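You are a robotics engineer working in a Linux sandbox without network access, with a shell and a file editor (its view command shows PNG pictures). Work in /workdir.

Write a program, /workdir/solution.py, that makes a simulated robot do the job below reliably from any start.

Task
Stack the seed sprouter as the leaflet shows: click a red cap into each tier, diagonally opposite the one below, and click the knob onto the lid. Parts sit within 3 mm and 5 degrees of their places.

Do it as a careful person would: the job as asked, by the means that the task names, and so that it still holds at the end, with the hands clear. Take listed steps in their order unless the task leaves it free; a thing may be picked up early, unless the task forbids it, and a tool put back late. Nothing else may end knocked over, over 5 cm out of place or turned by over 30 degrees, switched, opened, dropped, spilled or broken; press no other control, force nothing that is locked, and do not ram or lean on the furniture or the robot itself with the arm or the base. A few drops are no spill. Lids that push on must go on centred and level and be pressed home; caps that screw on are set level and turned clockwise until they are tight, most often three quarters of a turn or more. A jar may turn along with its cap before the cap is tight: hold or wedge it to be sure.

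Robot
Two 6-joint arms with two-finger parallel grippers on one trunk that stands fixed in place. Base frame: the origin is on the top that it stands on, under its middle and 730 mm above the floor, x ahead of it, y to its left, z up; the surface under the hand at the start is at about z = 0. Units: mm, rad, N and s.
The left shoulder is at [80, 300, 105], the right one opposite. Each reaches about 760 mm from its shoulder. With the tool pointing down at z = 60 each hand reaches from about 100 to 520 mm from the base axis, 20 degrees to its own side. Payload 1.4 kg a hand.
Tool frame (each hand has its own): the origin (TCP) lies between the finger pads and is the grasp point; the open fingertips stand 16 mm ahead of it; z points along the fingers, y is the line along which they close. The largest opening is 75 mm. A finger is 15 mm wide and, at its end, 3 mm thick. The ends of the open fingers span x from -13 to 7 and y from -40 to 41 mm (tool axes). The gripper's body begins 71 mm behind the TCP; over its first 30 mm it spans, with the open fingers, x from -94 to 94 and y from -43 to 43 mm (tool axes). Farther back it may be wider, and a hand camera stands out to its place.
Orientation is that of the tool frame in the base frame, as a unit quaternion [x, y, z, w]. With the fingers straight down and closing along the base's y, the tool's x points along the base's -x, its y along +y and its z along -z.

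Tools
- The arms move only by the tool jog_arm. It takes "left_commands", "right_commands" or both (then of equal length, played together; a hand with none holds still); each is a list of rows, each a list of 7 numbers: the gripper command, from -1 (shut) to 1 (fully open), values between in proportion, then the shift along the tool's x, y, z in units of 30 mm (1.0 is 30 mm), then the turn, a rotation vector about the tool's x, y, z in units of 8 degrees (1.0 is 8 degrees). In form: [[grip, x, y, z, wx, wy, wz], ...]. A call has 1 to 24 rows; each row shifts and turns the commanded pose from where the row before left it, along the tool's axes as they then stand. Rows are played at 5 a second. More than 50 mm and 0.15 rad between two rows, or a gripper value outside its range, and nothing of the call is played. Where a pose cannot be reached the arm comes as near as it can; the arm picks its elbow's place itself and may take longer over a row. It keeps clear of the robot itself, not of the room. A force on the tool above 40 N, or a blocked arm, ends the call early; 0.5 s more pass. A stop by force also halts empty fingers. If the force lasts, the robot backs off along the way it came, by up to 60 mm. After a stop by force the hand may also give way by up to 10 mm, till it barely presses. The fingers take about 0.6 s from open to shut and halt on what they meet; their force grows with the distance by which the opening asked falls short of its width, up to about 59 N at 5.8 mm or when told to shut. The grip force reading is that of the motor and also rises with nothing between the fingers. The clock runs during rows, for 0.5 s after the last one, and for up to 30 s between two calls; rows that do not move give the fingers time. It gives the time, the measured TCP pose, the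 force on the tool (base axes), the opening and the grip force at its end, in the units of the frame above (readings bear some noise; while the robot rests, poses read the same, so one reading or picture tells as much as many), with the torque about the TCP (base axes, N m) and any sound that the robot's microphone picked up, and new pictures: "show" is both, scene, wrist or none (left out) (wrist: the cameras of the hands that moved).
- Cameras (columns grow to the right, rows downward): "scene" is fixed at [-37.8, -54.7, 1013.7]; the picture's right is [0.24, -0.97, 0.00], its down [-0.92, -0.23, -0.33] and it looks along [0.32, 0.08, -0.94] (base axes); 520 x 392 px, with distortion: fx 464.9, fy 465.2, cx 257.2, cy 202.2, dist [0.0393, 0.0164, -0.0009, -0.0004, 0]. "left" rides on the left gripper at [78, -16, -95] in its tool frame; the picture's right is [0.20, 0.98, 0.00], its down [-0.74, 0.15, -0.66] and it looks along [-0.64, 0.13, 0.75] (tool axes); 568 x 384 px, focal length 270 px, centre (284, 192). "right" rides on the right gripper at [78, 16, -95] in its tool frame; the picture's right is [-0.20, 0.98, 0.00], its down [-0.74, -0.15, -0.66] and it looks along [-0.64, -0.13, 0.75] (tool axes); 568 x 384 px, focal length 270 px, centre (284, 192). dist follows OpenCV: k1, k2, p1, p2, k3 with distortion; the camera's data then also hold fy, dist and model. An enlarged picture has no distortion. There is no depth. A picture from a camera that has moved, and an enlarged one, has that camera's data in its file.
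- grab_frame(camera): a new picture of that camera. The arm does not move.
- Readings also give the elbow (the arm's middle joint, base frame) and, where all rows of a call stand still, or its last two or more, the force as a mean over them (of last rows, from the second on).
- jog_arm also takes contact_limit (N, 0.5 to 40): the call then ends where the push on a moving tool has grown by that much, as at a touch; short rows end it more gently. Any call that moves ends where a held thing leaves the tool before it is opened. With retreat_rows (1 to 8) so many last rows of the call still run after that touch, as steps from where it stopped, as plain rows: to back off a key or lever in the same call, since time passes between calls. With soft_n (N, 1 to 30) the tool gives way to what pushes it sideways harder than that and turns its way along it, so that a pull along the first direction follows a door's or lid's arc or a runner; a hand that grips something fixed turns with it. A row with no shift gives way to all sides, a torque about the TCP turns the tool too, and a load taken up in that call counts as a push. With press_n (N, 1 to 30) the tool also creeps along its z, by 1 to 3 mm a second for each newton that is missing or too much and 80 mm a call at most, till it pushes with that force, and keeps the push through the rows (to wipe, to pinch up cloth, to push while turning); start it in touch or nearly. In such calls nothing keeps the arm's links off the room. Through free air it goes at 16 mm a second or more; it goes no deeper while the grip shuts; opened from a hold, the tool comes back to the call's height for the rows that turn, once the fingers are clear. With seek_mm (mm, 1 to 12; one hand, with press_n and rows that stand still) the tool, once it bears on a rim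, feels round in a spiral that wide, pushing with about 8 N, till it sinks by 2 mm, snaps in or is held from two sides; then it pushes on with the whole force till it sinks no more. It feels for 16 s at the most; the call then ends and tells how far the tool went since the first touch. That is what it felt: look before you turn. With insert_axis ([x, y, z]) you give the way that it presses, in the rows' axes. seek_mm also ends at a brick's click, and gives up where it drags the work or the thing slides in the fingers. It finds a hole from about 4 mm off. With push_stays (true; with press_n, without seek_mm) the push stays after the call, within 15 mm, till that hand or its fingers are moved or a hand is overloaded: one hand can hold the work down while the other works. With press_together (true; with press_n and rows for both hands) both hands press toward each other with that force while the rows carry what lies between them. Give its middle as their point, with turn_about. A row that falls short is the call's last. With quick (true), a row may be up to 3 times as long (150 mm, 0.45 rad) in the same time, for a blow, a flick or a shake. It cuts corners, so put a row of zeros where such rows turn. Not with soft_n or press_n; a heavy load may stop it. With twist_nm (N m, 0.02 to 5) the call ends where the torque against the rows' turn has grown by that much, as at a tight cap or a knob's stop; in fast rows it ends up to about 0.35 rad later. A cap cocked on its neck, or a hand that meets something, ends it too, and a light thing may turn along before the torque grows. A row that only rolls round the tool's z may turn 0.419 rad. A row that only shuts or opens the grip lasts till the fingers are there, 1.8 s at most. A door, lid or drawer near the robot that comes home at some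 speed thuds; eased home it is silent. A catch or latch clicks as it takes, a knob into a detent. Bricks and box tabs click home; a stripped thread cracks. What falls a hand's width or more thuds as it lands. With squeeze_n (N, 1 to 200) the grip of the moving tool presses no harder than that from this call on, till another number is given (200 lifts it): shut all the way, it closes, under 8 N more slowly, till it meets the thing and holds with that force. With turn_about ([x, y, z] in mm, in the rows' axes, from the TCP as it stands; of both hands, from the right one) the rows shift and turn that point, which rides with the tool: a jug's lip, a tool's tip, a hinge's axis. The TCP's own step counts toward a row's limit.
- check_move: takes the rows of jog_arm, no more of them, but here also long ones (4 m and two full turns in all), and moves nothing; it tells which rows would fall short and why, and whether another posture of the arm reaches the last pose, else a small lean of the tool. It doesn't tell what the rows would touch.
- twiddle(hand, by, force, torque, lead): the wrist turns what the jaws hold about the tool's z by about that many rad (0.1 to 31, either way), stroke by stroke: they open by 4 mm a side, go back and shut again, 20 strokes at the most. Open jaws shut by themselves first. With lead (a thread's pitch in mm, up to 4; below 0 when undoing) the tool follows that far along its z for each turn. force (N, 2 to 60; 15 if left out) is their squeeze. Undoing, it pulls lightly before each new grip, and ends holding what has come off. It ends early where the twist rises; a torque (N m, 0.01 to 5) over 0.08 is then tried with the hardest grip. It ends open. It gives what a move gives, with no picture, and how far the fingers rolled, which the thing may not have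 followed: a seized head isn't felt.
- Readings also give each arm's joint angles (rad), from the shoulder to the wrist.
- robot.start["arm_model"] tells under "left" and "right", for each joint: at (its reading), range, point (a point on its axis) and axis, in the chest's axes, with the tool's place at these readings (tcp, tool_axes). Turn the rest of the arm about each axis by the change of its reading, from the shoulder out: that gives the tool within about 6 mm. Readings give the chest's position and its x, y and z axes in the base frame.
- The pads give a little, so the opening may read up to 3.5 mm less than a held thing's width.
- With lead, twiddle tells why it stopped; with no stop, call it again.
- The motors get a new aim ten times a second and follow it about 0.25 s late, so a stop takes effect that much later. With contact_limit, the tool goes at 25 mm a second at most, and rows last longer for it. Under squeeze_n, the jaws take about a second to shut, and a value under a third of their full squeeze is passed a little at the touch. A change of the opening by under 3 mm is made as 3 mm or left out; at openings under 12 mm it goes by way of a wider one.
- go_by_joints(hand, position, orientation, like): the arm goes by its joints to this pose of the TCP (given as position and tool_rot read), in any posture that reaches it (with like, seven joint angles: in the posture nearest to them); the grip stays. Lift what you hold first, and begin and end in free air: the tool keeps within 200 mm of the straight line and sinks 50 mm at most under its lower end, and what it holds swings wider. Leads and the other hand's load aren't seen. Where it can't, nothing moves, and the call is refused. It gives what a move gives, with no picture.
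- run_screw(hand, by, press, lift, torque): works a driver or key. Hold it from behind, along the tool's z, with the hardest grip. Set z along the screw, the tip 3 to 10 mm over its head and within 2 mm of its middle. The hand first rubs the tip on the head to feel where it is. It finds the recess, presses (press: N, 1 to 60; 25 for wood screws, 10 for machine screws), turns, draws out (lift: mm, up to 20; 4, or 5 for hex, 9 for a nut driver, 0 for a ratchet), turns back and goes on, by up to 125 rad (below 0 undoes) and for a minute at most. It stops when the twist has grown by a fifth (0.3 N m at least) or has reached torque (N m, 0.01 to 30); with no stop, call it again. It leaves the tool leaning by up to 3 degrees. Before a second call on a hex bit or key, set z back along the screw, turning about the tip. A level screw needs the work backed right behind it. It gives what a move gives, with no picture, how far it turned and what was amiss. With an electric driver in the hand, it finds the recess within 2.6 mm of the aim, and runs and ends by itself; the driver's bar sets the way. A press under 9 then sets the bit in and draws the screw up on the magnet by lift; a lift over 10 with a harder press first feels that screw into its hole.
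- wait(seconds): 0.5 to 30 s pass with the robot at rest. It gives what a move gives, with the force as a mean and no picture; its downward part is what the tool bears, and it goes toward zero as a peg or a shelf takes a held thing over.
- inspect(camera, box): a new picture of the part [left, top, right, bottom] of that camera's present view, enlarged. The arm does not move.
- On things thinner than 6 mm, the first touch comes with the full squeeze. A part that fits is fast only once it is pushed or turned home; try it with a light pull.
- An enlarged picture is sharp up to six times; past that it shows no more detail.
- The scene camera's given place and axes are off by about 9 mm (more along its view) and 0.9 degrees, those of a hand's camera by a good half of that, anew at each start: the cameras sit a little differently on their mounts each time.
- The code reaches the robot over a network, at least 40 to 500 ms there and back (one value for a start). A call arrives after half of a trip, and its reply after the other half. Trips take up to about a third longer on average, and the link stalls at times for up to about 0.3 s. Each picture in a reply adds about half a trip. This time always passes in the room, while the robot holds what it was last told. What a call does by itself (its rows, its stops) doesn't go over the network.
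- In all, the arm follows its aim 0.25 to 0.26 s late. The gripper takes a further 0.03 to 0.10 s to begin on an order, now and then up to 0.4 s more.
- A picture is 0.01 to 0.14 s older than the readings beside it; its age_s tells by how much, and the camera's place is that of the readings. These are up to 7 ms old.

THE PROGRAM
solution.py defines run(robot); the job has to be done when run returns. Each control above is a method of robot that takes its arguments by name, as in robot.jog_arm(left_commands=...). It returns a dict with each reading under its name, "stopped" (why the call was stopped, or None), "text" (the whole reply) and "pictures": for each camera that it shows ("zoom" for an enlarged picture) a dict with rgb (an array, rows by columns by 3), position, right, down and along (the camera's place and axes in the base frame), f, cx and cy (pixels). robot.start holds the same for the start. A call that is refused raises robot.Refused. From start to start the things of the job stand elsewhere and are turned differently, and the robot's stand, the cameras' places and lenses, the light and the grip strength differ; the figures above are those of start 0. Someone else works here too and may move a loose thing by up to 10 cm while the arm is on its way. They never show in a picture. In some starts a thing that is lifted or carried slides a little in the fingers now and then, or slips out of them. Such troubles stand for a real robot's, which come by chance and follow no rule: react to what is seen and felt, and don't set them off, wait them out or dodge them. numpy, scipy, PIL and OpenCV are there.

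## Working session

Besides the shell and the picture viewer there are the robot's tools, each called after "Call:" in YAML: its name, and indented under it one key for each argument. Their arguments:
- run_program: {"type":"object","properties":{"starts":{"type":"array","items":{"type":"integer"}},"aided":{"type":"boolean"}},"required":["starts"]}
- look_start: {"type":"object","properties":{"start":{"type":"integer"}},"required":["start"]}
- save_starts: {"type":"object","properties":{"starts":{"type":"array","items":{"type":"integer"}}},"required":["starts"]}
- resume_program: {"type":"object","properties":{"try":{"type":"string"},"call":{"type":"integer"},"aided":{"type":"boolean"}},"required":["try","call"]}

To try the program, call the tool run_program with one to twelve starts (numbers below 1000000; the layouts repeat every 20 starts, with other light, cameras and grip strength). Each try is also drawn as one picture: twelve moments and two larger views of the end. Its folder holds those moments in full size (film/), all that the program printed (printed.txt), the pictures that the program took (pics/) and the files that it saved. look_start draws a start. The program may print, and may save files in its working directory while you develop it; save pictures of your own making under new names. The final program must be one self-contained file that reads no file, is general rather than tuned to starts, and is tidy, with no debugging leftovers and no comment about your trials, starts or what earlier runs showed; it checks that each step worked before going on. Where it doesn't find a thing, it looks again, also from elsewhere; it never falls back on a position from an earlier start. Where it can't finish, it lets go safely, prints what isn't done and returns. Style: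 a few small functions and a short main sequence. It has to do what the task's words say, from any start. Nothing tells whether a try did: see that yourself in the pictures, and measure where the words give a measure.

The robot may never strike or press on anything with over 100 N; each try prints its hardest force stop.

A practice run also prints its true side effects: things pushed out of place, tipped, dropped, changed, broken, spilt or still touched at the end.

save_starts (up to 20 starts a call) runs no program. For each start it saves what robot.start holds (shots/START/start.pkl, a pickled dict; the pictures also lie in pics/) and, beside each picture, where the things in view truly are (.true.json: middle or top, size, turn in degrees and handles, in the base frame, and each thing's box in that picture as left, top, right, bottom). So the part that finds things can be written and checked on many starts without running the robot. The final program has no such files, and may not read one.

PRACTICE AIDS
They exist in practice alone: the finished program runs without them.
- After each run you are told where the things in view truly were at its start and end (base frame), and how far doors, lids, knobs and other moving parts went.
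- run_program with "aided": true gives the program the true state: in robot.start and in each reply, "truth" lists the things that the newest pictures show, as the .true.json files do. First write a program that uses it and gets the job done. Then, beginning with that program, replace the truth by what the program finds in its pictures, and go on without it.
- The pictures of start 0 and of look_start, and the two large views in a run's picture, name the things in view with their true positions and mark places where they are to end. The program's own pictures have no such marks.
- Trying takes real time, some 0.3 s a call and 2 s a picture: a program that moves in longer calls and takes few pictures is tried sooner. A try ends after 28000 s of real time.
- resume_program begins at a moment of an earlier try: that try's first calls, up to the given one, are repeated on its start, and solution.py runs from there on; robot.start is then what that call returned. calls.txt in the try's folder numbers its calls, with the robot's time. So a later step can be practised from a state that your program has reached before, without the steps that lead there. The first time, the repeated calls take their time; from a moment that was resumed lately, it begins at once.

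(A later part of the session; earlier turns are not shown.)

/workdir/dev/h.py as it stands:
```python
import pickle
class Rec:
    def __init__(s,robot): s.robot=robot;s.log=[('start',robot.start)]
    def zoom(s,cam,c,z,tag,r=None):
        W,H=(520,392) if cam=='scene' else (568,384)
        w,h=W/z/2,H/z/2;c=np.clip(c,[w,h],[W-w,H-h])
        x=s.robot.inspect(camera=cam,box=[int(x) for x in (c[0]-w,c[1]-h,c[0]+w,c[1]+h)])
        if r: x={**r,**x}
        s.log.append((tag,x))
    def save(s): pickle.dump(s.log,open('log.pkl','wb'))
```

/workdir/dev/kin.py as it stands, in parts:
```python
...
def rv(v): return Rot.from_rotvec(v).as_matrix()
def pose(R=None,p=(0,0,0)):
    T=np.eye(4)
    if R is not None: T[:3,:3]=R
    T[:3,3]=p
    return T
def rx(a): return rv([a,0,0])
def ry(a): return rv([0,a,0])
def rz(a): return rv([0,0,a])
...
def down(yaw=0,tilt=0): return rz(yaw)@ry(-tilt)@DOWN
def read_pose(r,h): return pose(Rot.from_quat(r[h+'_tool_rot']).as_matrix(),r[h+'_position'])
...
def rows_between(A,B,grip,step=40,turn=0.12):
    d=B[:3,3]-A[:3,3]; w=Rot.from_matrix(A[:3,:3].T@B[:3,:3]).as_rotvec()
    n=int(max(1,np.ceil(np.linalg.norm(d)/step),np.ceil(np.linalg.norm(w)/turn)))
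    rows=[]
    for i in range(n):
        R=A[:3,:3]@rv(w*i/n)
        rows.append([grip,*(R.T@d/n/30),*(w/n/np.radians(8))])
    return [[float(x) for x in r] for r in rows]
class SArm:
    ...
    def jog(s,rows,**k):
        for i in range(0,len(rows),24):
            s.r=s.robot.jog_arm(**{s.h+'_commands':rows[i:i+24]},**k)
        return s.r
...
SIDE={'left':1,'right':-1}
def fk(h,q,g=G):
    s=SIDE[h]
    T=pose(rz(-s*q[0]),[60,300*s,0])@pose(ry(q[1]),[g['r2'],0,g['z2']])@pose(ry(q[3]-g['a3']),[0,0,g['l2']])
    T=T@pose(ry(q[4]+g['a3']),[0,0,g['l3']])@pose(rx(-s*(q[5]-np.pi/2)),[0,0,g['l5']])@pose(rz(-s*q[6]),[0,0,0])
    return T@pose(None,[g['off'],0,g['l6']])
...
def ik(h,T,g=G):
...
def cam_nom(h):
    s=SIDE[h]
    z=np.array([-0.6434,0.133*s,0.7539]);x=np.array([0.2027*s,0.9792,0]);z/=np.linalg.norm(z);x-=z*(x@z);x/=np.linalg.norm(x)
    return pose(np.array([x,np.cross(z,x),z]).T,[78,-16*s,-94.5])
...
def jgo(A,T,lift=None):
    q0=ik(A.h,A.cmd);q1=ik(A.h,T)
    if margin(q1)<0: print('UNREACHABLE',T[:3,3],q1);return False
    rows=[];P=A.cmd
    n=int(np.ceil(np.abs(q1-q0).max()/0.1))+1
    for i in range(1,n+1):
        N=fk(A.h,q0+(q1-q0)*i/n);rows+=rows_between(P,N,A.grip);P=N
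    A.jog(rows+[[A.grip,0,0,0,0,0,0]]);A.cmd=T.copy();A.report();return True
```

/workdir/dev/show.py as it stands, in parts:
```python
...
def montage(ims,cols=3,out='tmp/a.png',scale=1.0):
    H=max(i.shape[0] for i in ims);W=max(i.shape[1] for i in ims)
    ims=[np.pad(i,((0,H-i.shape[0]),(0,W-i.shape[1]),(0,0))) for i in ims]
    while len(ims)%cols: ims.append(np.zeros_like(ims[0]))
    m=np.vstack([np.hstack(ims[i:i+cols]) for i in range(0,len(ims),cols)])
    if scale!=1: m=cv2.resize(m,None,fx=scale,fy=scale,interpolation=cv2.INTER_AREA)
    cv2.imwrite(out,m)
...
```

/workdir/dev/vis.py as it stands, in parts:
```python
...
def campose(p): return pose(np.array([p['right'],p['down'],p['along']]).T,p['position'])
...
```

```bash
cd /workdir; cat > dev/trk.py <<'E'
from vis import *
from scipy.ndimage import gaussian_filter1d
inv=np.linalg.inv
def apply(T,X): return np.asarray(X,float)@T[:3,:3].T+T[:3,3]
def twist(x): return pose(rv(x[3:]),x[:3])
def log6(T): return np.r_[T[:3,3],Rot.from_matrix(T[:3,:3]).as_rotvec()]
class View:
    def __init__(s,p):
        s.rgb=p['rgb'].astype(np.float32);s.f=p['f'];s.c=np.array([p['cx'],p['cy']]);s.H,s.W=s.rgb.shape[:2]
    def px(s,X): return s.c+s.f*X[...,:2]/np.maximum(X[...,2:],1)
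    def at(s,img,uv):
        uv=(uv-0.5).astype(np.float32)
        return cv2.remap(img,uv[...,0],uv[...,1],cv2.INTER_LINEAR,borderValue=np.nan)
RIBS=[(y,-48,16 if y in(24,32) else 48) for y in range(-48,49,8)]
ZR=5.
def tier_template(res=1.0):
    n=int(56/res);g=np.arange(-n,n+1)*res;X,Y=np.meshgrid(g,g);im=np.zeros(X.shape,np.float32)
    for y,a,b in RIBS: im+=np.exp(-(Y-y)**2/2/1.1**2)*((X>a)&(X<b))
    return im
def plane(v,img,T,half,res):
    g=np.arange(-half,half+res/2,res);X,Y=np.meshgrid(g,g)
    return v.at(img,v.px(apply(T,np.stack([X,Y,0*X],-1))))
def white(v): return v.rgb@np.float32([0.1,0.3,0.6])
def coarse(v,T,span=35,yaws=range(-6,7,3),scales=(-20,-10,0,10,20)):
    tp=tier_template();best=(-1,None);W=white(v)
    for dz in scales:
      for a in yaws:
        P=T@pose(rz(np.radians(a)),[0,0,ZR+dz])
        im=plane(v,W,P,56+span,1.);im=np.nan_to_num(im,nan=np.nanmean(im));im=im-cv2.GaussianBlur(im,(0,0),3)
        m=cv2.matchTemplate(np.clip(im,-15,15),tp-cv2.GaussianBlur(tp,(0,0),3),cv2.TM_CCOEFF_NORMED);_,sc,_,l=cv2.minMaxLoc(m)
        if sc>best[0]: best=(sc,P@pose(None,[l[0]-span,l[1]-span,-ZR]))
    return best
def peak(R,s):
    R=np.nan_to_num(R,nan=-1e3);i=np.clip(R.argmax(1),1,len(s)-2);k=np.arange(len(R))
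    a,b,c=R[k,i-1],R[k,i],R[k,i+1]
    ok=(b>=a)&(b>=c)&(a>-999)&(c>-999)
    return s[i]+(s[1]-s[0])*np.clip(0.5*(a-c)/np.minimum(a-2*b+c,-1e-9),-1,1),np.where(ok,b,0)
def tier_obs(v,T,reach):
    W=white(v);out=[]
    P=np.array([[x,y,ZR] for y,a,b in RIBS for x in np.arange(a+4,b,8)]);N=np.tile([0.,1,0],(len(P),1));Tn=np.tile([1.,0,0],(len(P),1))
    s=np.arange(-reach-3,reach+3.01,0.2)
    def prof(P,N,Tn,ts): return np.mean([v.at(W,v.px(apply(T,P[:,None]+s[:,None]*N[:,None]+t*Tn[:,None]))) for t in ts],0)
    I=gaussian_filter1d(prof(P,N,Tn,(-2,-1,0,1,2)),2.5,axis=1)
    R=I[:,15:-15]-0.5*(I[:,5:-25]+I[:,25:-5])-0.3*np.abs(I[:,5:-25]-I[:,25:-5])
    d,q=peak(R,s[15:-15]);ok=q>6;out.append((P[ok],N[ok],Tn[ok],d[ok],np.ones(ok.sum())));n=ok.sum()
    P=np.array([[x,y,ZR] for y,a,b in RIBS for x in (a,b)]);N=np.tile([[-1.,0,0],[1,0,0]],(13,1));Tn=np.tile([0.,1,0],(26,1))
    I=prof(P,N,Tn,(-.4,0,.4))-prof(P,N,Tn,(-2.5,2.5))
    R=-gaussian_filter1d(I,2.5,axis=1,order=1)[:,15:-15]*6
    d,q=peak(R,s[15:-15]);ok=q>6;out.append((P[ok],N[ok],Tn[ok],d[ok],2*np.ones(ok.sum())))
    return [np.concatenate(x) for x in zip(*out)]
def solve(v,T,obs,scale):
    P,N,Tn,d,w=obs
    uv=v.px(apply(T,P+d[:,None]*N));t=v.px(apply(T,P+d[:,None]*N+0.1*Tn))-uv
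    n=np.c_[-t[:,1],t[:,0]];n/=np.linalg.norm(n,axis=1)[:,None];k=T[2,3]/v.f
    f=lambda T:((v.px(apply(T,P))-uv)*n).sum(1)*k
    for it in range(4):
        r=f(T);J=np.array([(f(T@twist(e*1e-4))-r)/1e-4 for e in np.eye(6)]).T
        ww=w/(1+(r/scale)**2)**2
        A=J.T@(J*ww[:,None])+np.diag([1e-4]*3+[1e-1]*3)
        T=T@twist(-np.linalg.solve(A,J.T@(ww*r)))
    return T,f(T),A
def track_tier(v,T):
    for reach,sc in ((3.5,2),(3,1),(2,.5),(1.2,.3),(1,.2)):
        obs=tier_obs(v,T,reach)
        if len(obs[0])<30: return T,0,9
        T,r,A=solve(v,T,obs,sc)
    g=np.abs(r)<0.3
    return T,g.sum(),np.sqrt(np.mean(r[g]**2))
E
cat > tmp/t.py <<'E'
import sys;sys.path.insert(0,'dev')
from trk import *;from show import *
import glob
for run in sorted(glob.glob('runs/005_start*')):
    log=pickle.load(open(run+'/log.pkl','rb'));out=[];bad=[]
    tr=log[0][1]['truth']
    for tag,r in log:
        if tag[:2] not in('v_','h_'): continue
        h=tag.split('_')[1];p=r['pictures']['zoom'];v=View(p)
        t=[t for t in tr if np.allclose(t['centre'],r['tier'])][0]
        O=pose(rz(np.radians(t['yaw'])),[*t['centre'][:2],10]);T=inv(campose(p))@O
        sc,T1=coarse(v,T)
        T2,n,rms=track_tier(v,T1)
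        out.append(dict(tag=tag,h=h,q=r[h+'_joint angles'],H=read_pose(r,h),C=campose(p),T=T2,O=O,n=n,rms=rms,sc=sc,cmd=r['cmd']))
        if n<120: bad.append(lab(p['rgb'],f'{tag} {sc:.2f} {n}'))
    print(run,[(o['n']) for o in out],np.median([o['rms'] for o in out]))
    pickle.dump(out,open('tmp/obs_'+run.split('start')[1]+'.pkl','wb'))
    if bad: montage(bad[:12],4,'tmp/bad_'+run.split('start')[1]+'.png',0.6)
E
python3 tmp/t.py
```

```text
runs/005_start14 [np.int64(173), np.int64(174), np.int64(173), np.int64(167), np.int64(174), np.int64(173), np.int64(174), np.int64(174), np.int64(173), np.int64(173), np.int64(174), np.int64(171), np.int64(171), np.int64(170), np.int64(171), np.int64(170), np.int64(171), np.int64(169), np.int64(171), np.int64(169), np.int64(169), np.int64(170), np.int64(170), np.int64(169), np.int64(172), np.int64(171), np.int64(167), np.int64(174), np.int64(174), np.int64(171), np.int64(174), np.int64(171), np.int64(174), np.int64(173), np.int64(174), np.int64(174), np.int64(173), np.int64(174), np.int64(173), np.int64(174), np.int64(172), np.int64(174), np.int64(172), np.int64(170), np.int64(172), np.int64(167), np.int64(173), np.int64(170), np.int64(174), np.int64(156), np.int64(171), np.int64(152), np.int64(174), np.int64(174), np.int64(174), np.int64(141), np.int64(173), np.int64(174), np.int64(174), np.int64(155), np.int64(156), np.int64(158), np.int64(158), np.int64(157), np.int64(128), np.int64(170), np.int64(157), np.int64(130), np.int64(156), np.int64(160), np.int64(157), np.int64(155), np.int64(173), np.int64(174), np.int64(129), np.int64(174), np.int64(174), np.int64(174), np.int64(174), np.int64(174), np.int64(174), np.int64(156), np.int64(152), np.int64(174), np.int64(173), np.int64(131), np.int64(174), np.int64(141), np.int64(173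), np.int64(148), np.int64(174), np.int64(174), np.int64(173), np.int64(168), np.int64(172), np.int64(174)] 0.048751364224848354
runs/005_start2 [np.int64(171), np.int64(174), np.int64(174), np.int64(171), np.int64(174), np.int64(172), np.int64(173), np.int64(174), np.int64(174), np.int64(155), np.int64(168), np.int64(168), np.int64(167), np.int64(171), np.int64(171), np.int64(170), np.int64(168), np.int64(171), np.int64(171), np.int64(171), np.int64(171), np.int64(171), np.int64(171), np.int64(172), np.int64(174), np.int64(172), np.int64(138), np.int64(173), np.int64(170), np.int64(170), np.int64(170), np.int64(154), np.int64(174), np.int64(173), np.int64(153), np.int64(172), np.int64(174), np.int64(159), np.int64(172), np.int64(166), np.int64(152), np.int64(171), np.int64(171), np.int64(152), np.int64(172), np.int64(172), np.int64(172), np.int64(169), np.int64(173), np.int64(173), np.int64(174), np.int64(173), np.int64(107), np.int64(174), np.int64(173), np.int64(171), np.int64(164), np.int64(169), np.int64(174), np.int64(174), np.int64(173), np.int64(164), np.int64(168), np.int64(167), np.int64(172), np.int64(167), np.int64(166), np.int64(168), np.int64(168), np.int64(167), np.int64(169), np.int64(171), np.int64(155), np.int64(174), np.int64(174), np.int64(174), np.int64(174), np.int64(166), np.int64(165), np.int64(174), np.int64(170), np.int64(172), np.int64(173), np.int64(173), np.int64(172), np.int64(154), np.int64(173), np.int64(170), np.int64(172), np.int64(173), np.int64(169), np.int64(165), np.int64(172), np.int64(172), np.int64(172), np.int64(173)] 0.05978547076115695
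runs/005_start5 [np.int64(169), np.int64(166), np.int64(173), np.int64(159), np.int64(169), np.int64(156), np.int64(174), np.int64(173), np.int64(174), np.int64(167), np.int64(170), np.int64(172), np.int64(171), np.int64(170), np.int64(171), np.int64(170), np.int64(171), np.int64(171), np.int64(169), np.int64(172), np.int64(170), np.int64(172), np.int64(171), np.int64(170), np.int64(173), np.int64(162), np.int64(170), np.int64(172), np.int64(166), np.int64(144), np.int64(155), np.int64(168), np.int64(165), np.int64(167), np.int64(169), np.int64(172), np.int64(172), np.int64(172), np.int64(162), np.int64(165), np.int64(169), np.int64(170), np.int64(173), np.int64(172), np.int64(156), np.int64(173), np.int64(172), np.int64(164), np.int64(170), np.int64(174), np.int64(167), np.int64(164), np.int64(173), np.int64(174), np.int64(169), np.int64(133), np.int64(172), np.int64(169), np.int64(168), np.int64(173), np.int64(165), np.int64(172), np.int64(173), np.int64(173), np.int64(173), np.int64(172), np.int64(173), np.int64(172), np.int64(153), np.int64(153), np.int64(173), np.int64(173), np.int64(174), np.int64(174), np.int64(173), np.int64(173), np.int64(165), np.int64(173), np.int64(174), np.int64(169), np.int64(174), np.int64(173), np.int64(174), np.int64(174), np.int64(172), np.int64(174), np.int64(167), np.int64(173), np.int64(173), np.int64(171), np.int64(165), np.int64(174), np.int64(172), np.int64(173), np.int64(170), np.int64(174)] 0.05352008236375207
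```

```bash
cd /workdir; cat > dev/calfit.py <<'E'
from trk import *
from scipy.optimize import least_squares
import pickle
J=[0,1,3,4,5,6]
def frames(h,q):
    s=SIDE[h];g=G;F=[]
    T=pose(rz(-s*q[0]),[60,300*s,0]);F.append((T,-s*T[:3,2]))
    T=T@pose(ry(q[1]),[g['r2'],0,g['z2']]);F.append((T,T[:3,1]))
    T=T@pose(ry(q[3]-g['a3']),[0,0,g['l2']]);F.append((T,T[:3,1]))
    T=T@pose(ry(q[4]+g['a3']),[0,0,g['l3']]);F.append((T,T[:3,1]))
    T=T@pose(rx(-s*(q[5]-np.pi/2)),[0,0,g['l5']]);F.append((T,-s*T[:3,0]))
    T=T@pose(rz(-s*q[6]),[0,0,0]);F.append((T,-s*T[:3,2]))
    return F
MASS=[(1,[0,0,132],1.4),(2,[30,0,130],1.0),(3,[30,0,50],0.45),(4,[0,0,30],0.4),(5,[8,0,80],0.7)]
def grav(h,q):
    F=frames(h,q);t=np.zeros(6)
    for l,c,m in MASS:
        p=apply(F[l][0],c)
        for j in range(l+1): t[j]+=np.cross(p-F[j][0][:3,3],[0,0,-9.81e-3*m])@F[j][1]
    return t
def load(s,h): return [o for o in pickle.load(open(f'tmp/obs_{s}.pkl','rb')) if o['h']==h and o['n']>140]
def fit(obs,h,feats,verbose=True,extra=False):
    Q=np.array([ik(h,o['H']) for o in obs]);Q=0.5*(Q+np.array([o['q'] for o in obs]))
    QC=np.array([ik(h,o['cmd']) for o in obs]);TG=np.array([grav(h,q) for q in Q])
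    Fm=feats(Q[:,J],QC[:,J],TG) # list of (joint, column)
    keys=sorted({tuple(o['O'][:2,3]) for o in obs});oi=[keys.index(tuple(o['O'][:2,3])) for o in obs]
    n=len(Fm)
    def res(x):
        D=np.zeros((len(obs),7))
        for a,(j,c) in zip(x,Fm): D[:,J[j]]+=a*c
        X=cam_nom(h)@twist(x[n:n+6]);B=twist(x[n+6:n+12]);out=[]
        for o,q,d,k in zip(obs,Q,D,oi):
            y=x[n+12+3*k:n+15+3*k];O=o['O']@pose(rz(y[2]),[y[0],y[1],0])
            b=pose(None,[60,300*SIDE[h],0])
            E=b@B@inv(b)@fk(h,q+d)@X@o['T']
            out.append(np.r_[E[:3,3]-O[:3,3],Rot.from_matrix(E[:3,:3]@O[:3,:3].T).as_rotvec()*150])
        return np.r_[np.ravel(out),x[n+12:]*np.tile([2,2,200],len(keys)),x[n:n+6]*[.05,.05,.05,20,20,20],x[n+6:n+12]*(np.array([.05,.05,.05,20,20,1e3]) if extra else 1e4),x[:n]*1]
    s=least_squares(res,np.zeros(n+12+3*len(keys)),loss='soft_l1')
    R=s.fun[:6*len(obs)].reshape(-1,6)
    if verbose: print(h,'rms',np.sqrt((R**2).mean(0)).round(2),'par',np.degrees(s.x[:n]).round(2),'X',s.x[n:n+3].round(1),np.degrees(s.x[n+3:n+6]).round(2),'B',s.x[n+6:n+9].round(1),np.degrees(s.x[n+9:n+12]).round(2))
    return s,R,Q,QC,TG
E
cat > tmp/t.py <<'E'
import sys;sys.path.insert(0,'dev')
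from calfit import *
np.set_printoptions(linewidth=200,suppress=True)
one=lambda Q:np.ones(len(Q))
f0=lambda Q,C,T:[(j,one(Q)) for j in range(6)]
f1=lambda Q,C,T:f0(Q,C,T)+[(j,T[:,j]) for j in (1,2,3,4)]
f2=lambda Q,C,T:f1(Q,C,T)+[(j,np.sign(C[:,j]-Q[:,j])) for j in range(6)]
f3=lambda Q,C,T:f1(Q,C,T)+[(j,Q[:,j]-Q[:,j].mean()) for j in range(6)]
for s in (5,14,2):
  for h in SIDE:
    obs=load(s,h)
    for f in (f0,f1,f2,f3): fit(obs,h,f)
    fit(obs,h,f1,extra=True);print()
E
time python3 tmp/t.py
```

```text
left rms [0.58 0.62 0.27 0.61 0.95 0.4 ] par [ 1.18 -0.48  0.59 -0.49  1.9  -1.95] X [-0.4  8.2  8. ] [ 0.21 -0.06 -0.07] B [ 0. -0. -0.] [ 0. -0. -0.]
left rms [0.43 0.55 0.26 0.44 0.77 0.39] par [ 1.13 -0.5   1.87 -1.06  1.83 -2.02  0.02 -0.16  0.65 -1.73] X [-0.5  9.7  6.2] [ 0.18 -0.06 -0.06] B [-0. -0. -0.] [ 0. -0. -0.]
left rms [0.37 0.44 0.25 0.47 0.72 0.29] par [ 1.16 -0.51  1.82 -0.99  1.83 -2.03  0.02 -0.16  0.69 -1.55 -0.08 -0.    0.01 -0.03 -0.04 -0.03] X [-0.5  9.5  6.4] [ 0.16 -0.07 -0.07] B [-0. -0. -0.] [ 0. -0. -0.]
left rms [0.34 0.56 0.27 0.41 0.64 0.33] par [ 1.08 -4.67  7.6  -1.66  1.73 -2.02  1.   -1.15  1.24 -5.98 -0.32 -8.31 -0.11  0.3  -2.56 -0.03] X [-0.5 11.8  4.5] [-0.   -0.09 -0.09] B [-0. -0. -0.] [ 0. -0. -0.]
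left rms [0.41 0.56 0.26 0.4  0.63 0.38] par [ 0.49  0.79  0.65 -0.37  1.72 -2.55  0.02 -0.07  0.8   0.31] X [-0.5  6.5  9.3] [ 0.16 -0.1  -0.1 ] B [ 1.6 -3.4  0.6] [-0.12 -1.31 -0.  ]

right rms [2.32 0.67 0.31 0.9  0.72 0.5 ] par [ 0.12 -0.22 -0.11  1.04 -0.7  -2.31] X [ 0.1  1.2 -6. ] [-0.07 -0.35 -0.33] B [ 0.  0. -0.] [-0. -0.  0.]
right rms [2.08 0.7  0.4  0.78 0.63 0.54] par [-0.01  1.43  2.54  0.82 -0.67 -2.31 -0.28 -0.6   0.93 -1.99] X [ 0.2  2.1 -6.6] [ 0.03 -0.37 -0.36] B [0. 0. 0.] [-0. -0. -0.]
right rms [2.06 0.67 0.4  0.77 0.63 0.41] par [-0.02  1.42  2.29  0.89 -0.67 -2.34 -0.27 -0.57  0.89 -2.   -0.07 -0.    0.02 -0.03 -0.02 -0.1 ] X [ 0.2  1.9 -6.4] [ 0.03 -0.37 -0.36] B [0. 0. 0.] [-0. -0. -0.]
right rms [1.96 0.63 0.33 0.78 0.42 0.37] par [-0.08  7.46 -5.31  1.22 -0.65 -2.43 -1.87  0.85 -0.26 -5.04 -0.58 13.17 -0.19 -1.23 -2.75 -0.09] X [ 0.3  0.3 -4.5] [-0.15 -0.36 -0.35] B [ 0.  0. -0.] [-0. -0. -0.]
right rms [2.04 0.56 0.32 0.71 0.65 0.47] par [-0.09  1.63  1.77  0.34 -0.85 -2.35 -0.1  -0.17  1.42  1.5 ] X [-0.1 -0.2 -4.5] [-0.01 -0.32 -0.3 ] B [6.8 0.9 5.7] [ 0.09 -1.61 -0.  ]

left rms [0.75 0.64 0.52 0.76 0.78 0.4 ] par [ 0.29 -0.95  1.75 -1.7   0.24  0.39] X [ 2.3  3.  -3.7] [ 0.27 -0.15 -0.27] B [-0.  0. -0.] [-0. -0. -0.]
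left rms [0.43 0.55 0.26 0.58 0.43 0.41] par [ 0.22 -0.62  2.73 -1.7   0.22  0.34 -0.01 -0.23  1.15 -1.68] X [ 2.2  3.2 -4.2] [ 0.27 -0.12 -0.23] B [-0.  0. -0.] [ 0. -0. -0.]
left rms [0.39 0.45 0.26 0.6  0.41 0.3 ] par [ 0.19 -0.73  2.74 -1.6   0.2   0.33  0.   -0.24  1.1  -1.69 -0.09  0.01  0.01 -0.01 -0.05 -0.05] X [ 2.1  3.  -3.9] [ 0.25 -0.12 -0.23] B [-0.  0. -0.] [ 0. -0. -0.]
left rms [0.42 0.52 0.25 0.5  0.39 0.32] par [  0.21  -7.4   12.09  -2.69   0.22   0.4    1.53  -1.82   1.96  -4.67  -0.28 -12.68   0.06   1.08  -1.62  -0.06] X [ 2.1  7.2 -7.8] [ 0.18 -0.14 -0.25] B [-0.  0. -0.] [ 0. -0. -0.]
left rms [0.38 0.53 0.21 0.46 0.32 0.4 ] par [ 0.35  1.31  1.06 -1.14  0.06  0.33 -0.05 -0.09  1.2   0.27] X [ 2.2 -0.4 -0.3] [ 0.3  -0.09 -0.2 ] B [-0.4  1.6  2.1] [-0.25 -1.34 -0.  ]

right rms [3.29 1.5  0.36 0.4  0.54 0.48] par [-0.61  0.04 -0.19  1.34 -0.66 -1.9 ] X [ 6.6 -6.9  1.1] [ 0.49  0.17 -0.24] B [ 0. -0. -0.] [-0. -0. -0.]
right rms [3.12 1.48 0.33 0.41 0.46 0.5 ] par [-0.55  0.35 -0.81  0.9  -0.63 -1.78 -0.07  0.22  0.47 -1.11] X [ 6.4 -5.5 -0.4] [ 0.46  0.16 -0.24] B [ 0. -0.  0.] [-0. -0. -0.]
right rms [3.06 1.32 0.34 0.39 0.46 0.31] par [-0.51  0.31 -0.81  0.68 -0.62 -1.79 -0.06  0.26  0.46 -1.69 -0.16  0.    0.02 -0.01 -0.09 -0.04] X [ 6.4 -4.6 -1. ] [ 0.47  0.16 -0.24] B [ 0. -0.  0.] [-0. -0. -0.]
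right rms [2.88 1.48 0.3  0.38 0.44 0.37] par [ -0.54   3.    -4.72   1.36  -0.51  -1.83  -0.78   0.88  -0.72 -11.2   -0.36   6.13   0.56  -1.84  -7.12  -0.07] X [ 6.3 -7.   2.5] [-0.04  0.2  -0.2 ] B [ 0. -0.  0.] [-0. -0. -0.]
right rms [3.1  1.32 0.26 0.36 0.51 0.49] par [ 0.43 -0.45  3.46 -2.09 -1.04 -1.03  0.03  0.15  1.2   0.03] X [ 5.7 -3.5 -1.9] [ 0.47  0.11 -0.25] B [ 5.9 -4.  11.9] [-0.3  -0.46  0.  ]

left rms [2.61 0.59 0.89 0.69 0.84 0.44] par [-0.69 -1.14  1.64 -1.71 -0.65  4.92] X [  2.    7.6 -14.6] [-0.06 -0.18 -0.28] B [-0.  0. -0.] [-0. -0.  0.]
left rms [2.64 0.6  0.52 0.67 0.84 0.45] par [-0.73 -1.82  0.52 -2.12 -0.69  4.85  0.1   0.32 -0.32 -0.6 ] X [  1.8   8.9 -15.5] [-0.03 -0.17 -0.26] B [-0.  0. -0.] [ 0. -0.  0.]
left rms [2.59 0.48 0.52 0.68 0.83 0.35] par [-0.72 -1.8   0.63 -2.29 -0.7   4.79  0.1   0.33 -0.36 -0.56 -0.09 -0.   -0.    0.01 -0.06 -0.06] X [  1.7   9.4 -16. ] [-0.05 -0.17 -0.26] B [-0.  0. -0.] [ 0. -0.  0.]
left rms [2.36 0.6  0.48 0.55 0.63 0.39] par [-0.72 -2.46  2.05 -2.71 -0.9   4.88  0.26  0.16  0.48 -9.11 -0.36 -1.57 -0.27  1.08 -5.28 -0.05] X [  1.6  11.  -16.9] [-0.33 -0.24 -0.31] B [-0.  0. -0.] [ 0. -0.  0.]
left rms [2.51 0.65 0.35 0.46 0.74 0.45] par [-0.41  0.81 -3.74 -0.2  -0.93  5.08  0.01  0.53 -0.38 -0.28] X [  1.7   6.1 -12.5] [ 0.03 -0.13 -0.22] B [-3.3  4.  -5.9] [ 0.06 -1.11  0.  ]

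right rms [1.69 0.41 0.45 0.35 0.56 0.47] par [ 0.51 -1.68  2.57 -2.59  0.56 -0.03] X [ 2.7  1.  -2.2] [ 0.23 -0.33 -0.45] B [-0.  0. -0.] [-0. -0.  0.]
right rms [1.68 0.42 0.29 0.32 0.57 0.48] par [ 0.52 -1.9   4.41 -2.7   0.57  0.    0.06 -0.32  0.79 -0.48] X [ 2.7  1.7 -2.9] [ 0.24 -0.33 -0.45] B [-0.  0. -0.] [-0. -0.  0.]
right rms [1.65 0.38 0.3  0.3  0.56 0.37] par [ 0.5  -1.93  4.27 -2.8   0.58 -0.01  0.07 -0.27  0.77 -0.8  -0.07  0.    0.01 -0.   -0.06 -0.08] X [ 2.7  2.  -3.2] [ 0.24 -0.32 -0.45] B [-0.  0. -0.] [-0. -0.  0.]
right rms [1.56 0.44 0.22 0.33 0.47 0.38] par [ 0.51 -2.75  4.22 -2.93  0.52  0.04  0.32 -0.23  0.62 -5.38 -0.24 -1.61 -0.17 -0.   -3.18 -0.06] X [ 2.8  2.4 -3.2] [ 0.02 -0.28 -0.41] B [-0. -0. -0.] [-0. -0.  0.]
right rms [1.78 0.4  0.2  0.24 0.52 0.45] par [ 0.42  0.25  1.15 -1.62  0.52 -0.03  0.01 -0.05  0.84  1.5 ] X [ 2.6 -4.4  2.8] [ 0.22 -0.32 -0.43] B [-1.9 -0.1  2.2] [ 0.11 -1.17  0.  ]

real	2m7.138s
user	2m44.169s
sys	0m0.069s
```

```bash
cd /workdir; cat > dev/calfit2.py <<'E'
from calfit import *
def brot(ax,a):
    c,s=np.cos(a),np.sin(a);T=np.tile(np.eye(4),(len(a),1,1));i,j=[(1,2),(2,0),(0,1)][ax]
    T[:,i,i]=c;T[:,j,j]=c;T[:,i,j]=-s;T[:,j,i]=s;return T
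def tr(*p): return pose(None,p)
def bfk(h,q,all=False):
    s=SIDE[h];g=G;F=[]
    T=tr(60,300*s,0)@brot(2,-s*q[:,0]);F.append(T)
    T=T@tr(g['r2'],0,g['z2'])@brot(1,q[:,1]);F.append(T)
    T=T@tr(0,0,g['l2'])@brot(1,q[:,2]-g['a3']);F.append(T)
    T=T@tr(0,0,g['l3'])@brot(1,q[:,3]+g['a3']);F.append(T)
    T=T@tr(0,0,g['l5'])@brot(0,-s*(q[:,4]-np.pi/2));F.append(T)
    T=T@brot(2,-s*q[:,5]);F.append(T)
    return F if all else T@tr(g['off'],0,g['l6'])
class Set:
    def __init__(d,s,h):
        d.s=s;d.h=h;o=d.obs=load(s,h);d.keep(np.ones(len(o),bool))
    def keep(d,m):
        o=d.obs=[x for x,k in zip(d.obs,m) if k];h=d.h
        Q=np.array([0.5*(ik(h,x['H'])+np.array(x['q'])) for x in o]);d.TG=np.array([grav(h,q) for q in Q]);d.Q=Q[:,J]
        d.QC=np.array([ik(h,x['cmd']) for x in o])[:,J];d.T=np.array([x['T'] for x in o]);d.O=np.array([x['O'] for x in o])
        keys=sorted({tuple(x['O'][:2,3]) for x in o});d.oi=np.array([keys.index(tuple(x['O'][:2,3])) for x in o])
    def res(d,x,D=0,B=np.eye(4)):
        E=B@bfk(d.h,d.Q+x[:6]+D)@(cam_nom(d.h)@twist(x[6:12]))@d.T
        y=x[12:21].reshape(3,3)[d.oi];O=d.O@brot(2,y[:,2]);O[:,:2,3]+=y[:,:2]
        return np.c_[E[:,:3,3]-O[:,:3,3],Rot.from_matrix(E[:,:3,:3]@O[:,:3,:3].transpose(0,2,1)).as_rotvec()*150]
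    def prior(d,x): return np.r_[x[:6]*10,x[6:12]*[.1,.1,.1,50,50,50],x[12:]*np.tile([1.5,1.5,100],3)]
def sets():
    S=[Set(s,h) for s in (5,14,2) for h in SIDE]
    for d in S:
        s=least_squares(lambda x:np.r_[d.res(x).ravel(),d.prior(x)],np.zeros(21),loss='soft_l1');R=d.res(s.x);bad=np.abs(R).max(1)>3.5
        print(d.s,d.h,[(d.obs[i]['tag'],int(d.obs[i]['n']),R[i,:3].round(0).tolist()) for i in np.where(bad)[0]]);d.keep(~bad);d.x=s.x
    return S
def joint(S,n,fn):
    def res(x):
        return np.concatenate([np.r_[d.res(x[n+21*i:n+21*i+21],*fn(d,x[:n])).ravel(),d.prior(x[n+21*i:n+21*i+21])] for i,d in enumerate(S)]+[x[:n]*1])
    s=least_squares(res,np.r_[np.zeros(n),np.concatenate([d.x for d in S])],method='lm')
    R=np.vstack([d.res(s.x[n+21*i:n+21*i+21],*fn(d,s.x[:n])) for i,d in enumerate(S)])
    print('rms',np.sqrt((R**2).mean(0)).round(2),'shared',np.degrees(s.x[:n]).round(3))
    return s.x
E
cat > tmp/t.py <<'E'
import sys;sys.path.insert(0,'dev')
from calfit2 import *
np.set_printoptions(linewidth=200,suppress=True)
S=sets()
sg=lambda d:np.sign(d.QC-d.Q)
joint(S,0,lambda d,x:(0,))
joint(S,6,lambda d,x:(d.TG*x,))
joint(S,12,lambda d,x:(d.TG*x[:6]+sg(d)*x[6:],))
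joint(S,12,lambda d,x:(d.TG*x[:6]+np.clip((d.QC-d.Q)/0.01,-1,1)*x[6:],))
def base(d,x):
    b=tr(60,300*SIDE[d.h],0);return b@pose(rv([x[0]*SIDE[d.h],x[1],0]))@inv(b)
x=joint(S,14,lambda d,x:(d.TG*x[:6]+sg(d)*x[6:12],base(d,x[12:])))
for i,d in enumerate(S): y=x[14+21*i:][:12];print(np.degrees(y[:6]).round(1),y[6:9].round(1),np.degrees(y[9:]).round(2))
joint(S,20,lambda d,x:(d.TG*x[:6]+sg(d)*x[6:12]+(d.Q-[0,.3,1.5,1.2,1.57,0])*x[14:20],base(d,x[12:])))
E
export OMP_NUM_THREADS=1; time python3 tmp/t.py
```

```text
5 left []
5 right [('v_right_10', 169, [1.0, -1.0, -1.0]), ('h_right_12_0', 165, [-8.0, -0.0, 0.0]), ('h_right_12_5', 153, [-9.0, 1.0, 0.0]), ('h_right_12_5', 153, [-8.0, -1.0, 0.0])]
14 left []
14 right [('v_right_3', 171, [-4.0, 2.0, 1.0]), ('v_right_4', 152, [-7.0, 1.0, 0.0]), ('v_right_9', 173, [1.0, -4.0, -0.0]), ('v_right_10', 174, [-7.0, -0.0, 0.0]), ('h_right_12_3', 170, [-6.0, -0.0, 0.0]), ('v_right_19', 174, [-4.0, 2.0, 0.0]), ('v_right_20', 174, [-4.0, 1.0, 0.0]), ('v_right_25', 173, [-5.0, 1.0, 0.0]), ('v_right_30', 148, [1.0, 5.0, -1.0]), ('v_right_31', 174, [-7.0, 0.0, 0.0]), ('v_right_32', 174, [-6.0, 1.0, 0.0]), ('v_right_33', 173, [-5.0, -0.0, 0.0]), ('v_right_34', 168, [-5.0, -2.0, 0.0]), ('v_right_35', 172, [-5.0, -0.0, -0.0])]
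2 left [('v_left_10', 155, [-7.0, 0.0, -0.0]), ('v_left_20', 154, [-8.0, -0.0, -1.0]), ('v_left_23', 153, [-8.0, 1.0, -0.0]), ('v_left_29', 152, [-8.0, -0.0, 0.0]), ('v_left_32', 152, [-9.0, -0.0, 0.0])]
2 right [('v_right_13', 155, [-8.0, 0.0, 1.0]), ('v_right_26', 154, [-7.0, -0.0, 0.0])]
rms [0.76 0.75 0.5  0.61 0.72 0.45] shared []
rms [0.64 0.71 0.43 0.55 0.62 0.45] shared [  0.      0.016   0.      0.546  -1.095 -65.569]
rms [0.6  0.66 0.42 0.54 0.61 0.34] shared [  0.      0.021   0.012   0.531  -1.201 -40.919  -0.082  -0.007   0.004  -0.021  -0.049  -0.062]
rms [0.6  0.63 0.42 0.54 0.61 0.29] shared [  0.      0.022   0.006   0.526  -1.256 -33.206  -0.247  -0.023  -0.005  -0.038  -0.091  -0.118]
rms [0.56 0.66 0.4  0.45 0.56 0.32] shared [  0.      0.002   0.123   0.599   0.341 -32.658  -0.09   -0.009   0.008  -0.024  -0.051  -0.057  -0.062  -1.128]
[ 1.   0.9 -0.9 -0.1  1.7 -2.4] [-0.3  6.  10. ] [ 0.16 -0.16 -0.03]
[-0.2  1.6 -2.1  1.7 -0.8 -2.3] [-0.3 -1.3 -3.3] [-0.02 -0.26 -0.34]
[-0.   0.5 -0.2 -0.8 -0.   0.1] [ 2.2  0.1 -0.5] [ 0.29 -0.13 -0.2 ]
[-0.7  1.4 -1.   1.4 -0.8 -1.6] [ 7.1 -7.4  1.4] [ 0.4   0.19 -0.2 ]
[-0.9  0.4 -0.  -1.2 -0.8  4.6] [  1.7   5.1 -12.5] [-0.1  -0.13 -0.41]
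[ 0.4 -0.1  1.1 -2.1  0.5 -0. ] [ 2.7 -0.9 -0.4] [ 0.24 -0.34 -0.4 ]
rms [0.51 0.65 0.39 0.41 0.46 0.29] shared [  0.      0.049   0.12    0.447  -4.536 -30.916  -0.077  -0.01   -0.007  -0.021  -0.044  -0.039  -0.039  -1.206  -0.313  -0.389  -0.085  -0.424  -3.567  -0.021]
real	0m12.122s
user	0m11.751s
sys	0m0.228s
```

```bash
cd /workdir; cat > tmp/t0.py <<'E'
import sys;sys.path.insert(0,'dev')
from trk import *;from show import *
import glob
for run in sorted(glob.glob('runs/005_start*')):
    log=[(t,r) for t,r in pickle.load(open(run+'/log.pkl','rb')) if t[:2] in('v_','h_')]
    fn='tmp/obs_'+run.split('start')[1]+'.pkl';out=pickle.load(open(fn,'rb'))
    for o,(tag,r) in zip(out,log):
        v=View(r['pictures']['zoom'])
        for dy in (-8,8,-16,16):
            T,n,rms=track_tier(v,o['T']@pose(None,[0,dy,0]))
            if n>o['n']+4: o.update(T=T,n=n,rms=rms)
    pickle.dump(out,open(fn,'wb'))
E
export OMP_NUM_THREADS=1; python3 tmp/t0.py;  time python3 tmp/t.py
```

```text
5 left []
5 right [('v_right_8', 151, [9.0, 1.0, 0.0]), ('v_right_10', 169, [1.0, -1.0, -1.0])]
14 left []
14 right [('v_right_15', 142, [-0.0, 7.0, -0.0])]
2 left [('v_left_15', 145, [7.0, -1.0, 2.0])]
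2 right [('v_right_5', 148, [8.0, -0.0, -0.0])]
rms [0.71 0.62 0.5  0.61 0.71 0.45] shared []
rms [0.56 0.57 0.44 0.55 0.62 0.45] shared [  0.      0.012   0.023   0.546  -1.037 -69.315]
rms [0.53 0.5  0.44 0.54 0.61 0.34] shared [  0.      0.015   0.036   0.523  -1.117 -41.975  -0.083  -0.002   0.002  -0.021  -0.045  -0.064]
rms [0.53 0.49 0.44 0.55 0.61 0.29] shared [  0.      0.014   0.033   0.521  -1.172 -34.855  -0.234  -0.013  -0.007  -0.035  -0.082  -0.117]
rms [0.48 0.51 0.42 0.45 0.56 0.32] shared [  0.     -0.003   0.152   0.58    0.359 -32.794  -0.091  -0.005   0.006  -0.026  -0.048  -0.058  -0.047  -1.088]
[ 1.   0.9 -1.  -0.1  1.7 -2.4] [-0.3  5.9 10. ] [ 0.16 -0.16 -0.03]
[-0.2  1.6 -2.2  1.7 -0.8 -2.3] [-0.3 -1.2 -3.4] [-0.03 -0.26 -0.35]
[-0.   0.5 -0.3 -0.8 -0.   0.1] [ 2.2  0.  -0.4] [ 0.3  -0.13 -0.21]
[-0.7  2.  -2.6  2.2 -0.8 -1.9] [  3.5 -10.9   3.9] [ 0.43  0.1  -0.16]
[-0.9  0.3 -0.1 -1.2 -0.8  4.7] [  1.6   5.1 -12.5] [-0.09 -0.09 -0.38]
[ 0.4 -0.1  0.9 -2.1  0.5 -0. ] [ 2.7 -1.  -0.3] [ 0.23 -0.35 -0.41]
rms [0.44 0.48 0.42 0.41 0.46 0.29] shared [  0.     -0.013   0.189   0.395  -4.342 -32.257  -0.077  -0.006  -0.006  -0.024  -0.041  -0.043  -0.032  -1.175  -0.341  -0.017  -0.174  -0.488  -3.454  -0.016]
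real	0m10.789s
user	0m10.709s
sys	0m0.076s
```

```bash
cd /workdir; cat > tmp/t.py <<'E'
import sys;sys.path.insert(0,'dev')
from calfit import *
np.set_printoptions(linewidth=200,suppress=True)
for s in (5,14,2):
  log=pickle.load(open(f'runs/005_start{s}/log.pkl','rb'))
  for h in SIDE:
    L=[(t,r) for t,r in log if t[:2] in('v_','h_','n_') and t.split('_')[1]==h]
    Q=np.array([0.5*(ik(h,read_pose(r,h))+np.array(r[h+'_joint angles'])) for t,r in L])[:,J];C=np.array([ik(h,r['cmd']) for t,r in L])[:,J]
    V=np.array([t[0]=='v' for t,r in L]);E=(Q-C)*1e3;d=np.diff(C,axis=0,prepend=C[:1])
    print(s,h,'big moves: ', ' | '.join('%.0f±%.0f %.0f±%.0f'%(E[V&(d[:,j]>.05),j].mean(),E[V&(d[:,j]>.05),j].std(),E[V&(d[:,j]<-.05),j].mean(),E[V&(d[:,j]<-.05),j].std()) for j in range(6)))
    if s==5 and h=='right':
        for i in range(11,37): print(L[i][0],(d[i]*1e3).round(0),E[i].round(0),L[i][1][h+'_ft_force'])
        print(np.std(np.array([ik(h,read_pose(r,h))-np.array(r[h+'_joint angles']) for t,r in L]),0)*1e3)
E
python3 tmp/t.py
```

```text
5 left big moves:  -4±3 3±3 | -7±4 8±3 | -5±5 13±6 | -13±4 1±5 | -8±2 9±2 | -5±3 8±4
5 right big moves:  -5±4 2±3 | -10±4 1±4 | -2±5 18±6 | -7±3 4±4 | -8±2 9±3 | -10±4 5±4
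v_right_12 [  -22.   182.  -229.    76.  -174. -1576.] [  1. -10.  11.  -4.   9.   4.] [-1.4, 0.7, -0.8]
n_right_0 [40.  0. -0. -0.  0. -0.] [-7. -8. 10. -4.  4.  3.] [-0.5, 0.1, -0.1]
h_right_12_0 [-40.  -0.   0.  -0.   0.  -0.] [ 7. -5.  8. -4.  5.  2.] [0.4, 0.2, 0.2]
n_right_0 [-40.   0.  -0.   0.   0.   0.] [ 5. -6.  9. -1.  5.  1.] [0.9, -0.1, -0.8]
h_right_12_0 [40. -0.  0. -0.  0. -0.] [-7. -5.  9. -1.  4.  1.] [0.4, 0.8, -1.0]
n_right_1 [ 0. 40.  0. -0.  0.  0.] [  0. -13.  10.  -1.   4.   1.] [0.0, 0.0, -0.3]
h_right_12_1 [ -0. -40.  -0.   0.   0.  -0.] [-2.  8.  8.  0.  4.  0.] [0.2, 0.6, -0.3]
n_right_1 [  0. -40.   0.   0.   0.   0.] [-4.  7.  6.  0.  4.  0.] [-0.1, 0.6, 0.0]
h_right_12_1 [-0. 40. -0. -0.  0. -0.] [-2. -6.  4.  1.  3.  0.] [-0.8, -0.5, -0.5]
n_right_3 [ 0.  0. 40.  0.  0.  0.] [ -3.  -6. -10.   3.   2.   1.] [-0.5, 0.2, 0.0]
h_right_12_3 [ -0.  -0. -40.  -0.   0.  -0.] [-2. -3.  9.  2.  1. -0.] [-1.8, 0.7, -2.0]
n_right_3 [  0.  -0. -40.   0.   0.   0.] [-0. -3. 14. -0.  0.  1.] [-0.1, -0.5, -0.4]
h_right_12_3 [-0.  0. 40. -0.  0. -0.] [ 0. -5. -5.  1.  2.  1.] [0.3, -0.7, 0.7]
n_right_4 [ 0.  0. -0. 40.  0.  0.] [ -1.  -6.   4. -10.   2.   0.] [0.8, 0.3, 1.1]
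h_right_12_4 [ -0.   0.   0. -40.   0.  -0.] [ 2. -5.  3.  3.  2.  3.] [0.0, 0.8, -0.3]
n_right_4 [  0.   0.  -0. -40.   0.   0.] [ 0. -5.  4.  7.  1.  1.] [-0.2, 0.5, -0.2]
h_right_12_4 [-0.  0.  0. 40.  0. -0.] [-1. -5.  3. -8.  1.  1.] [0.2, 0.4, 1.2]
n_right_5 [ 0. -0. -0.  0. 40.  0.] [  0.  -5.   3.  -6. -10.   1.] [-0.1, 0.5, 0.1]
h_right_12_5 [ -0.   0.   0.  -0. -40.  -0.] [ 2. -4.  3. -5.  8.  2.] [-0.1, 0.3, -0.2]
n_right_5 [  0.  -0.  -0.   0. -40.   0.] [-1. -5.  3. -4.  9.  1.] [0.0, -0.1, -0.1]
h_right_12_5 [-0.  0.  0. -0. 40. -0.] [  0.  -5.   4.  -3. -11.   2.] [0.4, 0.5, 0.6]
n_right_6 [ 0. -0. -0.  0.  0. 40.] [ 0. -5.  4. -3. -7. -9.] [-0.5, -0.7, -1.2]
h_right_12_6 [ -0.   0.   0.  -0.   0. -40.] [ 0. -4.  4. -3. -7.  8.] [-1.3, -0.5, 0.2]
n_right_6 [  0.  -0.  -0.   0.   0. -40.] [ 0. -3.  2. -1. -7.  6.] [0.3, 0.3, 0.2]
h_right_12_6 [-0.  0.  0. -0.  0. 40.] [ 1. -4.  3. -2. -5. -4.] [0.3, 0.4, -0.7]
v_right_13 [   94.  -170.   172.   -21.    26. -1151.] [ -9.   2.   2.  -1. -14.   6.] [1.0, -0.1, 0.3]
[0.86858836 1.09370886 0.         0.95895508 0.9395179  0.9777118  1.16878165]
14 left big moves:  -7±3 3±3 | -6±4 9±3 | -5±3 13±4 | -10±2 3±3 | -3±2 9±3 | -7±3 7±3
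14 right big moves:  -5±2 2±3 | -12±3 2±4 | -2±4 19±4 | -9±3 5±3 | -9±2 8±2 | -12±2 6±3
2 left big moves:  -4±1 3±2 | -9±3 7±3 | -4±3 13±4 | -10±2 3±2 | -7±2 8±3 | -5±4 9±3
2 right big moves:  -1±2 4±2 | -7±3 5±2 | -9±1 9±3 | -1±3 10±3 | -8±2 6±2 | -8±3 7±4
```

```bash
cd /workdir; cat > dev/e4.py <<'E'
def run(robot):
    np.set_printoptions(linewidth=200,suppress=True)
    rng=np.random.default_rng(1);h='right';a=SArm(robot,h);J=[0,1,3,4,5,6];log=[]
    T0=pose(down(0.6,0.25),[300,-100,130]);jgo(a,T0);q0=ik(h,T0)
    def send(qs,hold=0):
        rows=[]
        for q in qs:
            N=fk(h,q);rows+=rows_between(a.cmd,N,1.);a.cmd=N
        a.jog(rows+[[1,0,0,0,0,0,0]]*hold);return ik(h,read_pose(a.r,h))
    m=np.array([1,1,0,1,1,1,1.])*1e-3
    for k in [0,0,4,8,10,12,14,16,18,20,20,20,20,16,12,8,4,2,0,-2,-4,-6,-8,-10,-12,-12,-12]:
        q=send([q0+k*m]);print('S',k,((q-q0)*1e3)[J].round(1),a.r['time'])
    for i in range(3):
        a.r=robot.wait(seconds=3);print('W',((ik(h,read_pose(a.r,h))-q0)*1e3)[J].round(1),a.r['time'])
    tg=[T0@pose(None,rng.normal(0,3,3)) for i in range(6)]
    def err(T): return (read_pose(a.r,h)[:3,3]-T[:3,3])
    for name in ('plain','dither','dead'):
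        u=np.zeros(7);q=ik(h,read_pose(a.r,h));lo=np.array([-4,-7,0,-9,-6,-8,-7])*1e-3;hi=-lo;c=ik(h,a.cmd)
        for T in tg:
            qt=ik(h,T);es=[]
            for it in range(5):
                if name=='plain':
                    q=send([qt+u],1);u+=0.8*(qt-q)
                elif name=='dither':
                    q=send([qt+u+k*m for k in (14,14,-12,-12,10,10,-8,-8,6,6,-4,0)]);u+=0.8*(qt-q)
                else:
                    d=qt-q;u=np.where(d>0,hi,lo)*np.minimum(1,np.abs(d)/1e-3)+0.5*(hi+lo)*(1-np.minimum(1,np.abs(d)/1e-3))
                    q1=send([qt+u],1);e=qt-q1
                    hi=np.where(d>1e-3,hi+0.7*e,hi);lo=np.where(d<-1e-3,lo+0.7*e,lo);q=q1
                es.append(round(float(np.linalg.norm(err(T))),2))
            a.r=robot.wait(seconds=2);q=ik(h,read_pose(a.r,h))
            print(name,es,'after wait',round(float(np.linalg.norm(err(T))),2))
    print(lo,hi)
    for i in range(3):
        r=robot.jog_arm(right_commands=[[1,0,0,0,0,0,0]],show='wrist');p=r['pictures'][h]
        C=pose(np.array([p['right'],p['down'],p['along']]).T,p['position']);print((np.linalg.inv(read_pose(r,h))@C)[:3].round(4).ravel(),r[h+'_position'],p['position'],r[h+'_joint angles'])
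E
cat dev/kin.py dev/h.py dev/e4.py | sed 's/;A.report();return True/;return True/' > solution.py
```

```text
(no output)
```

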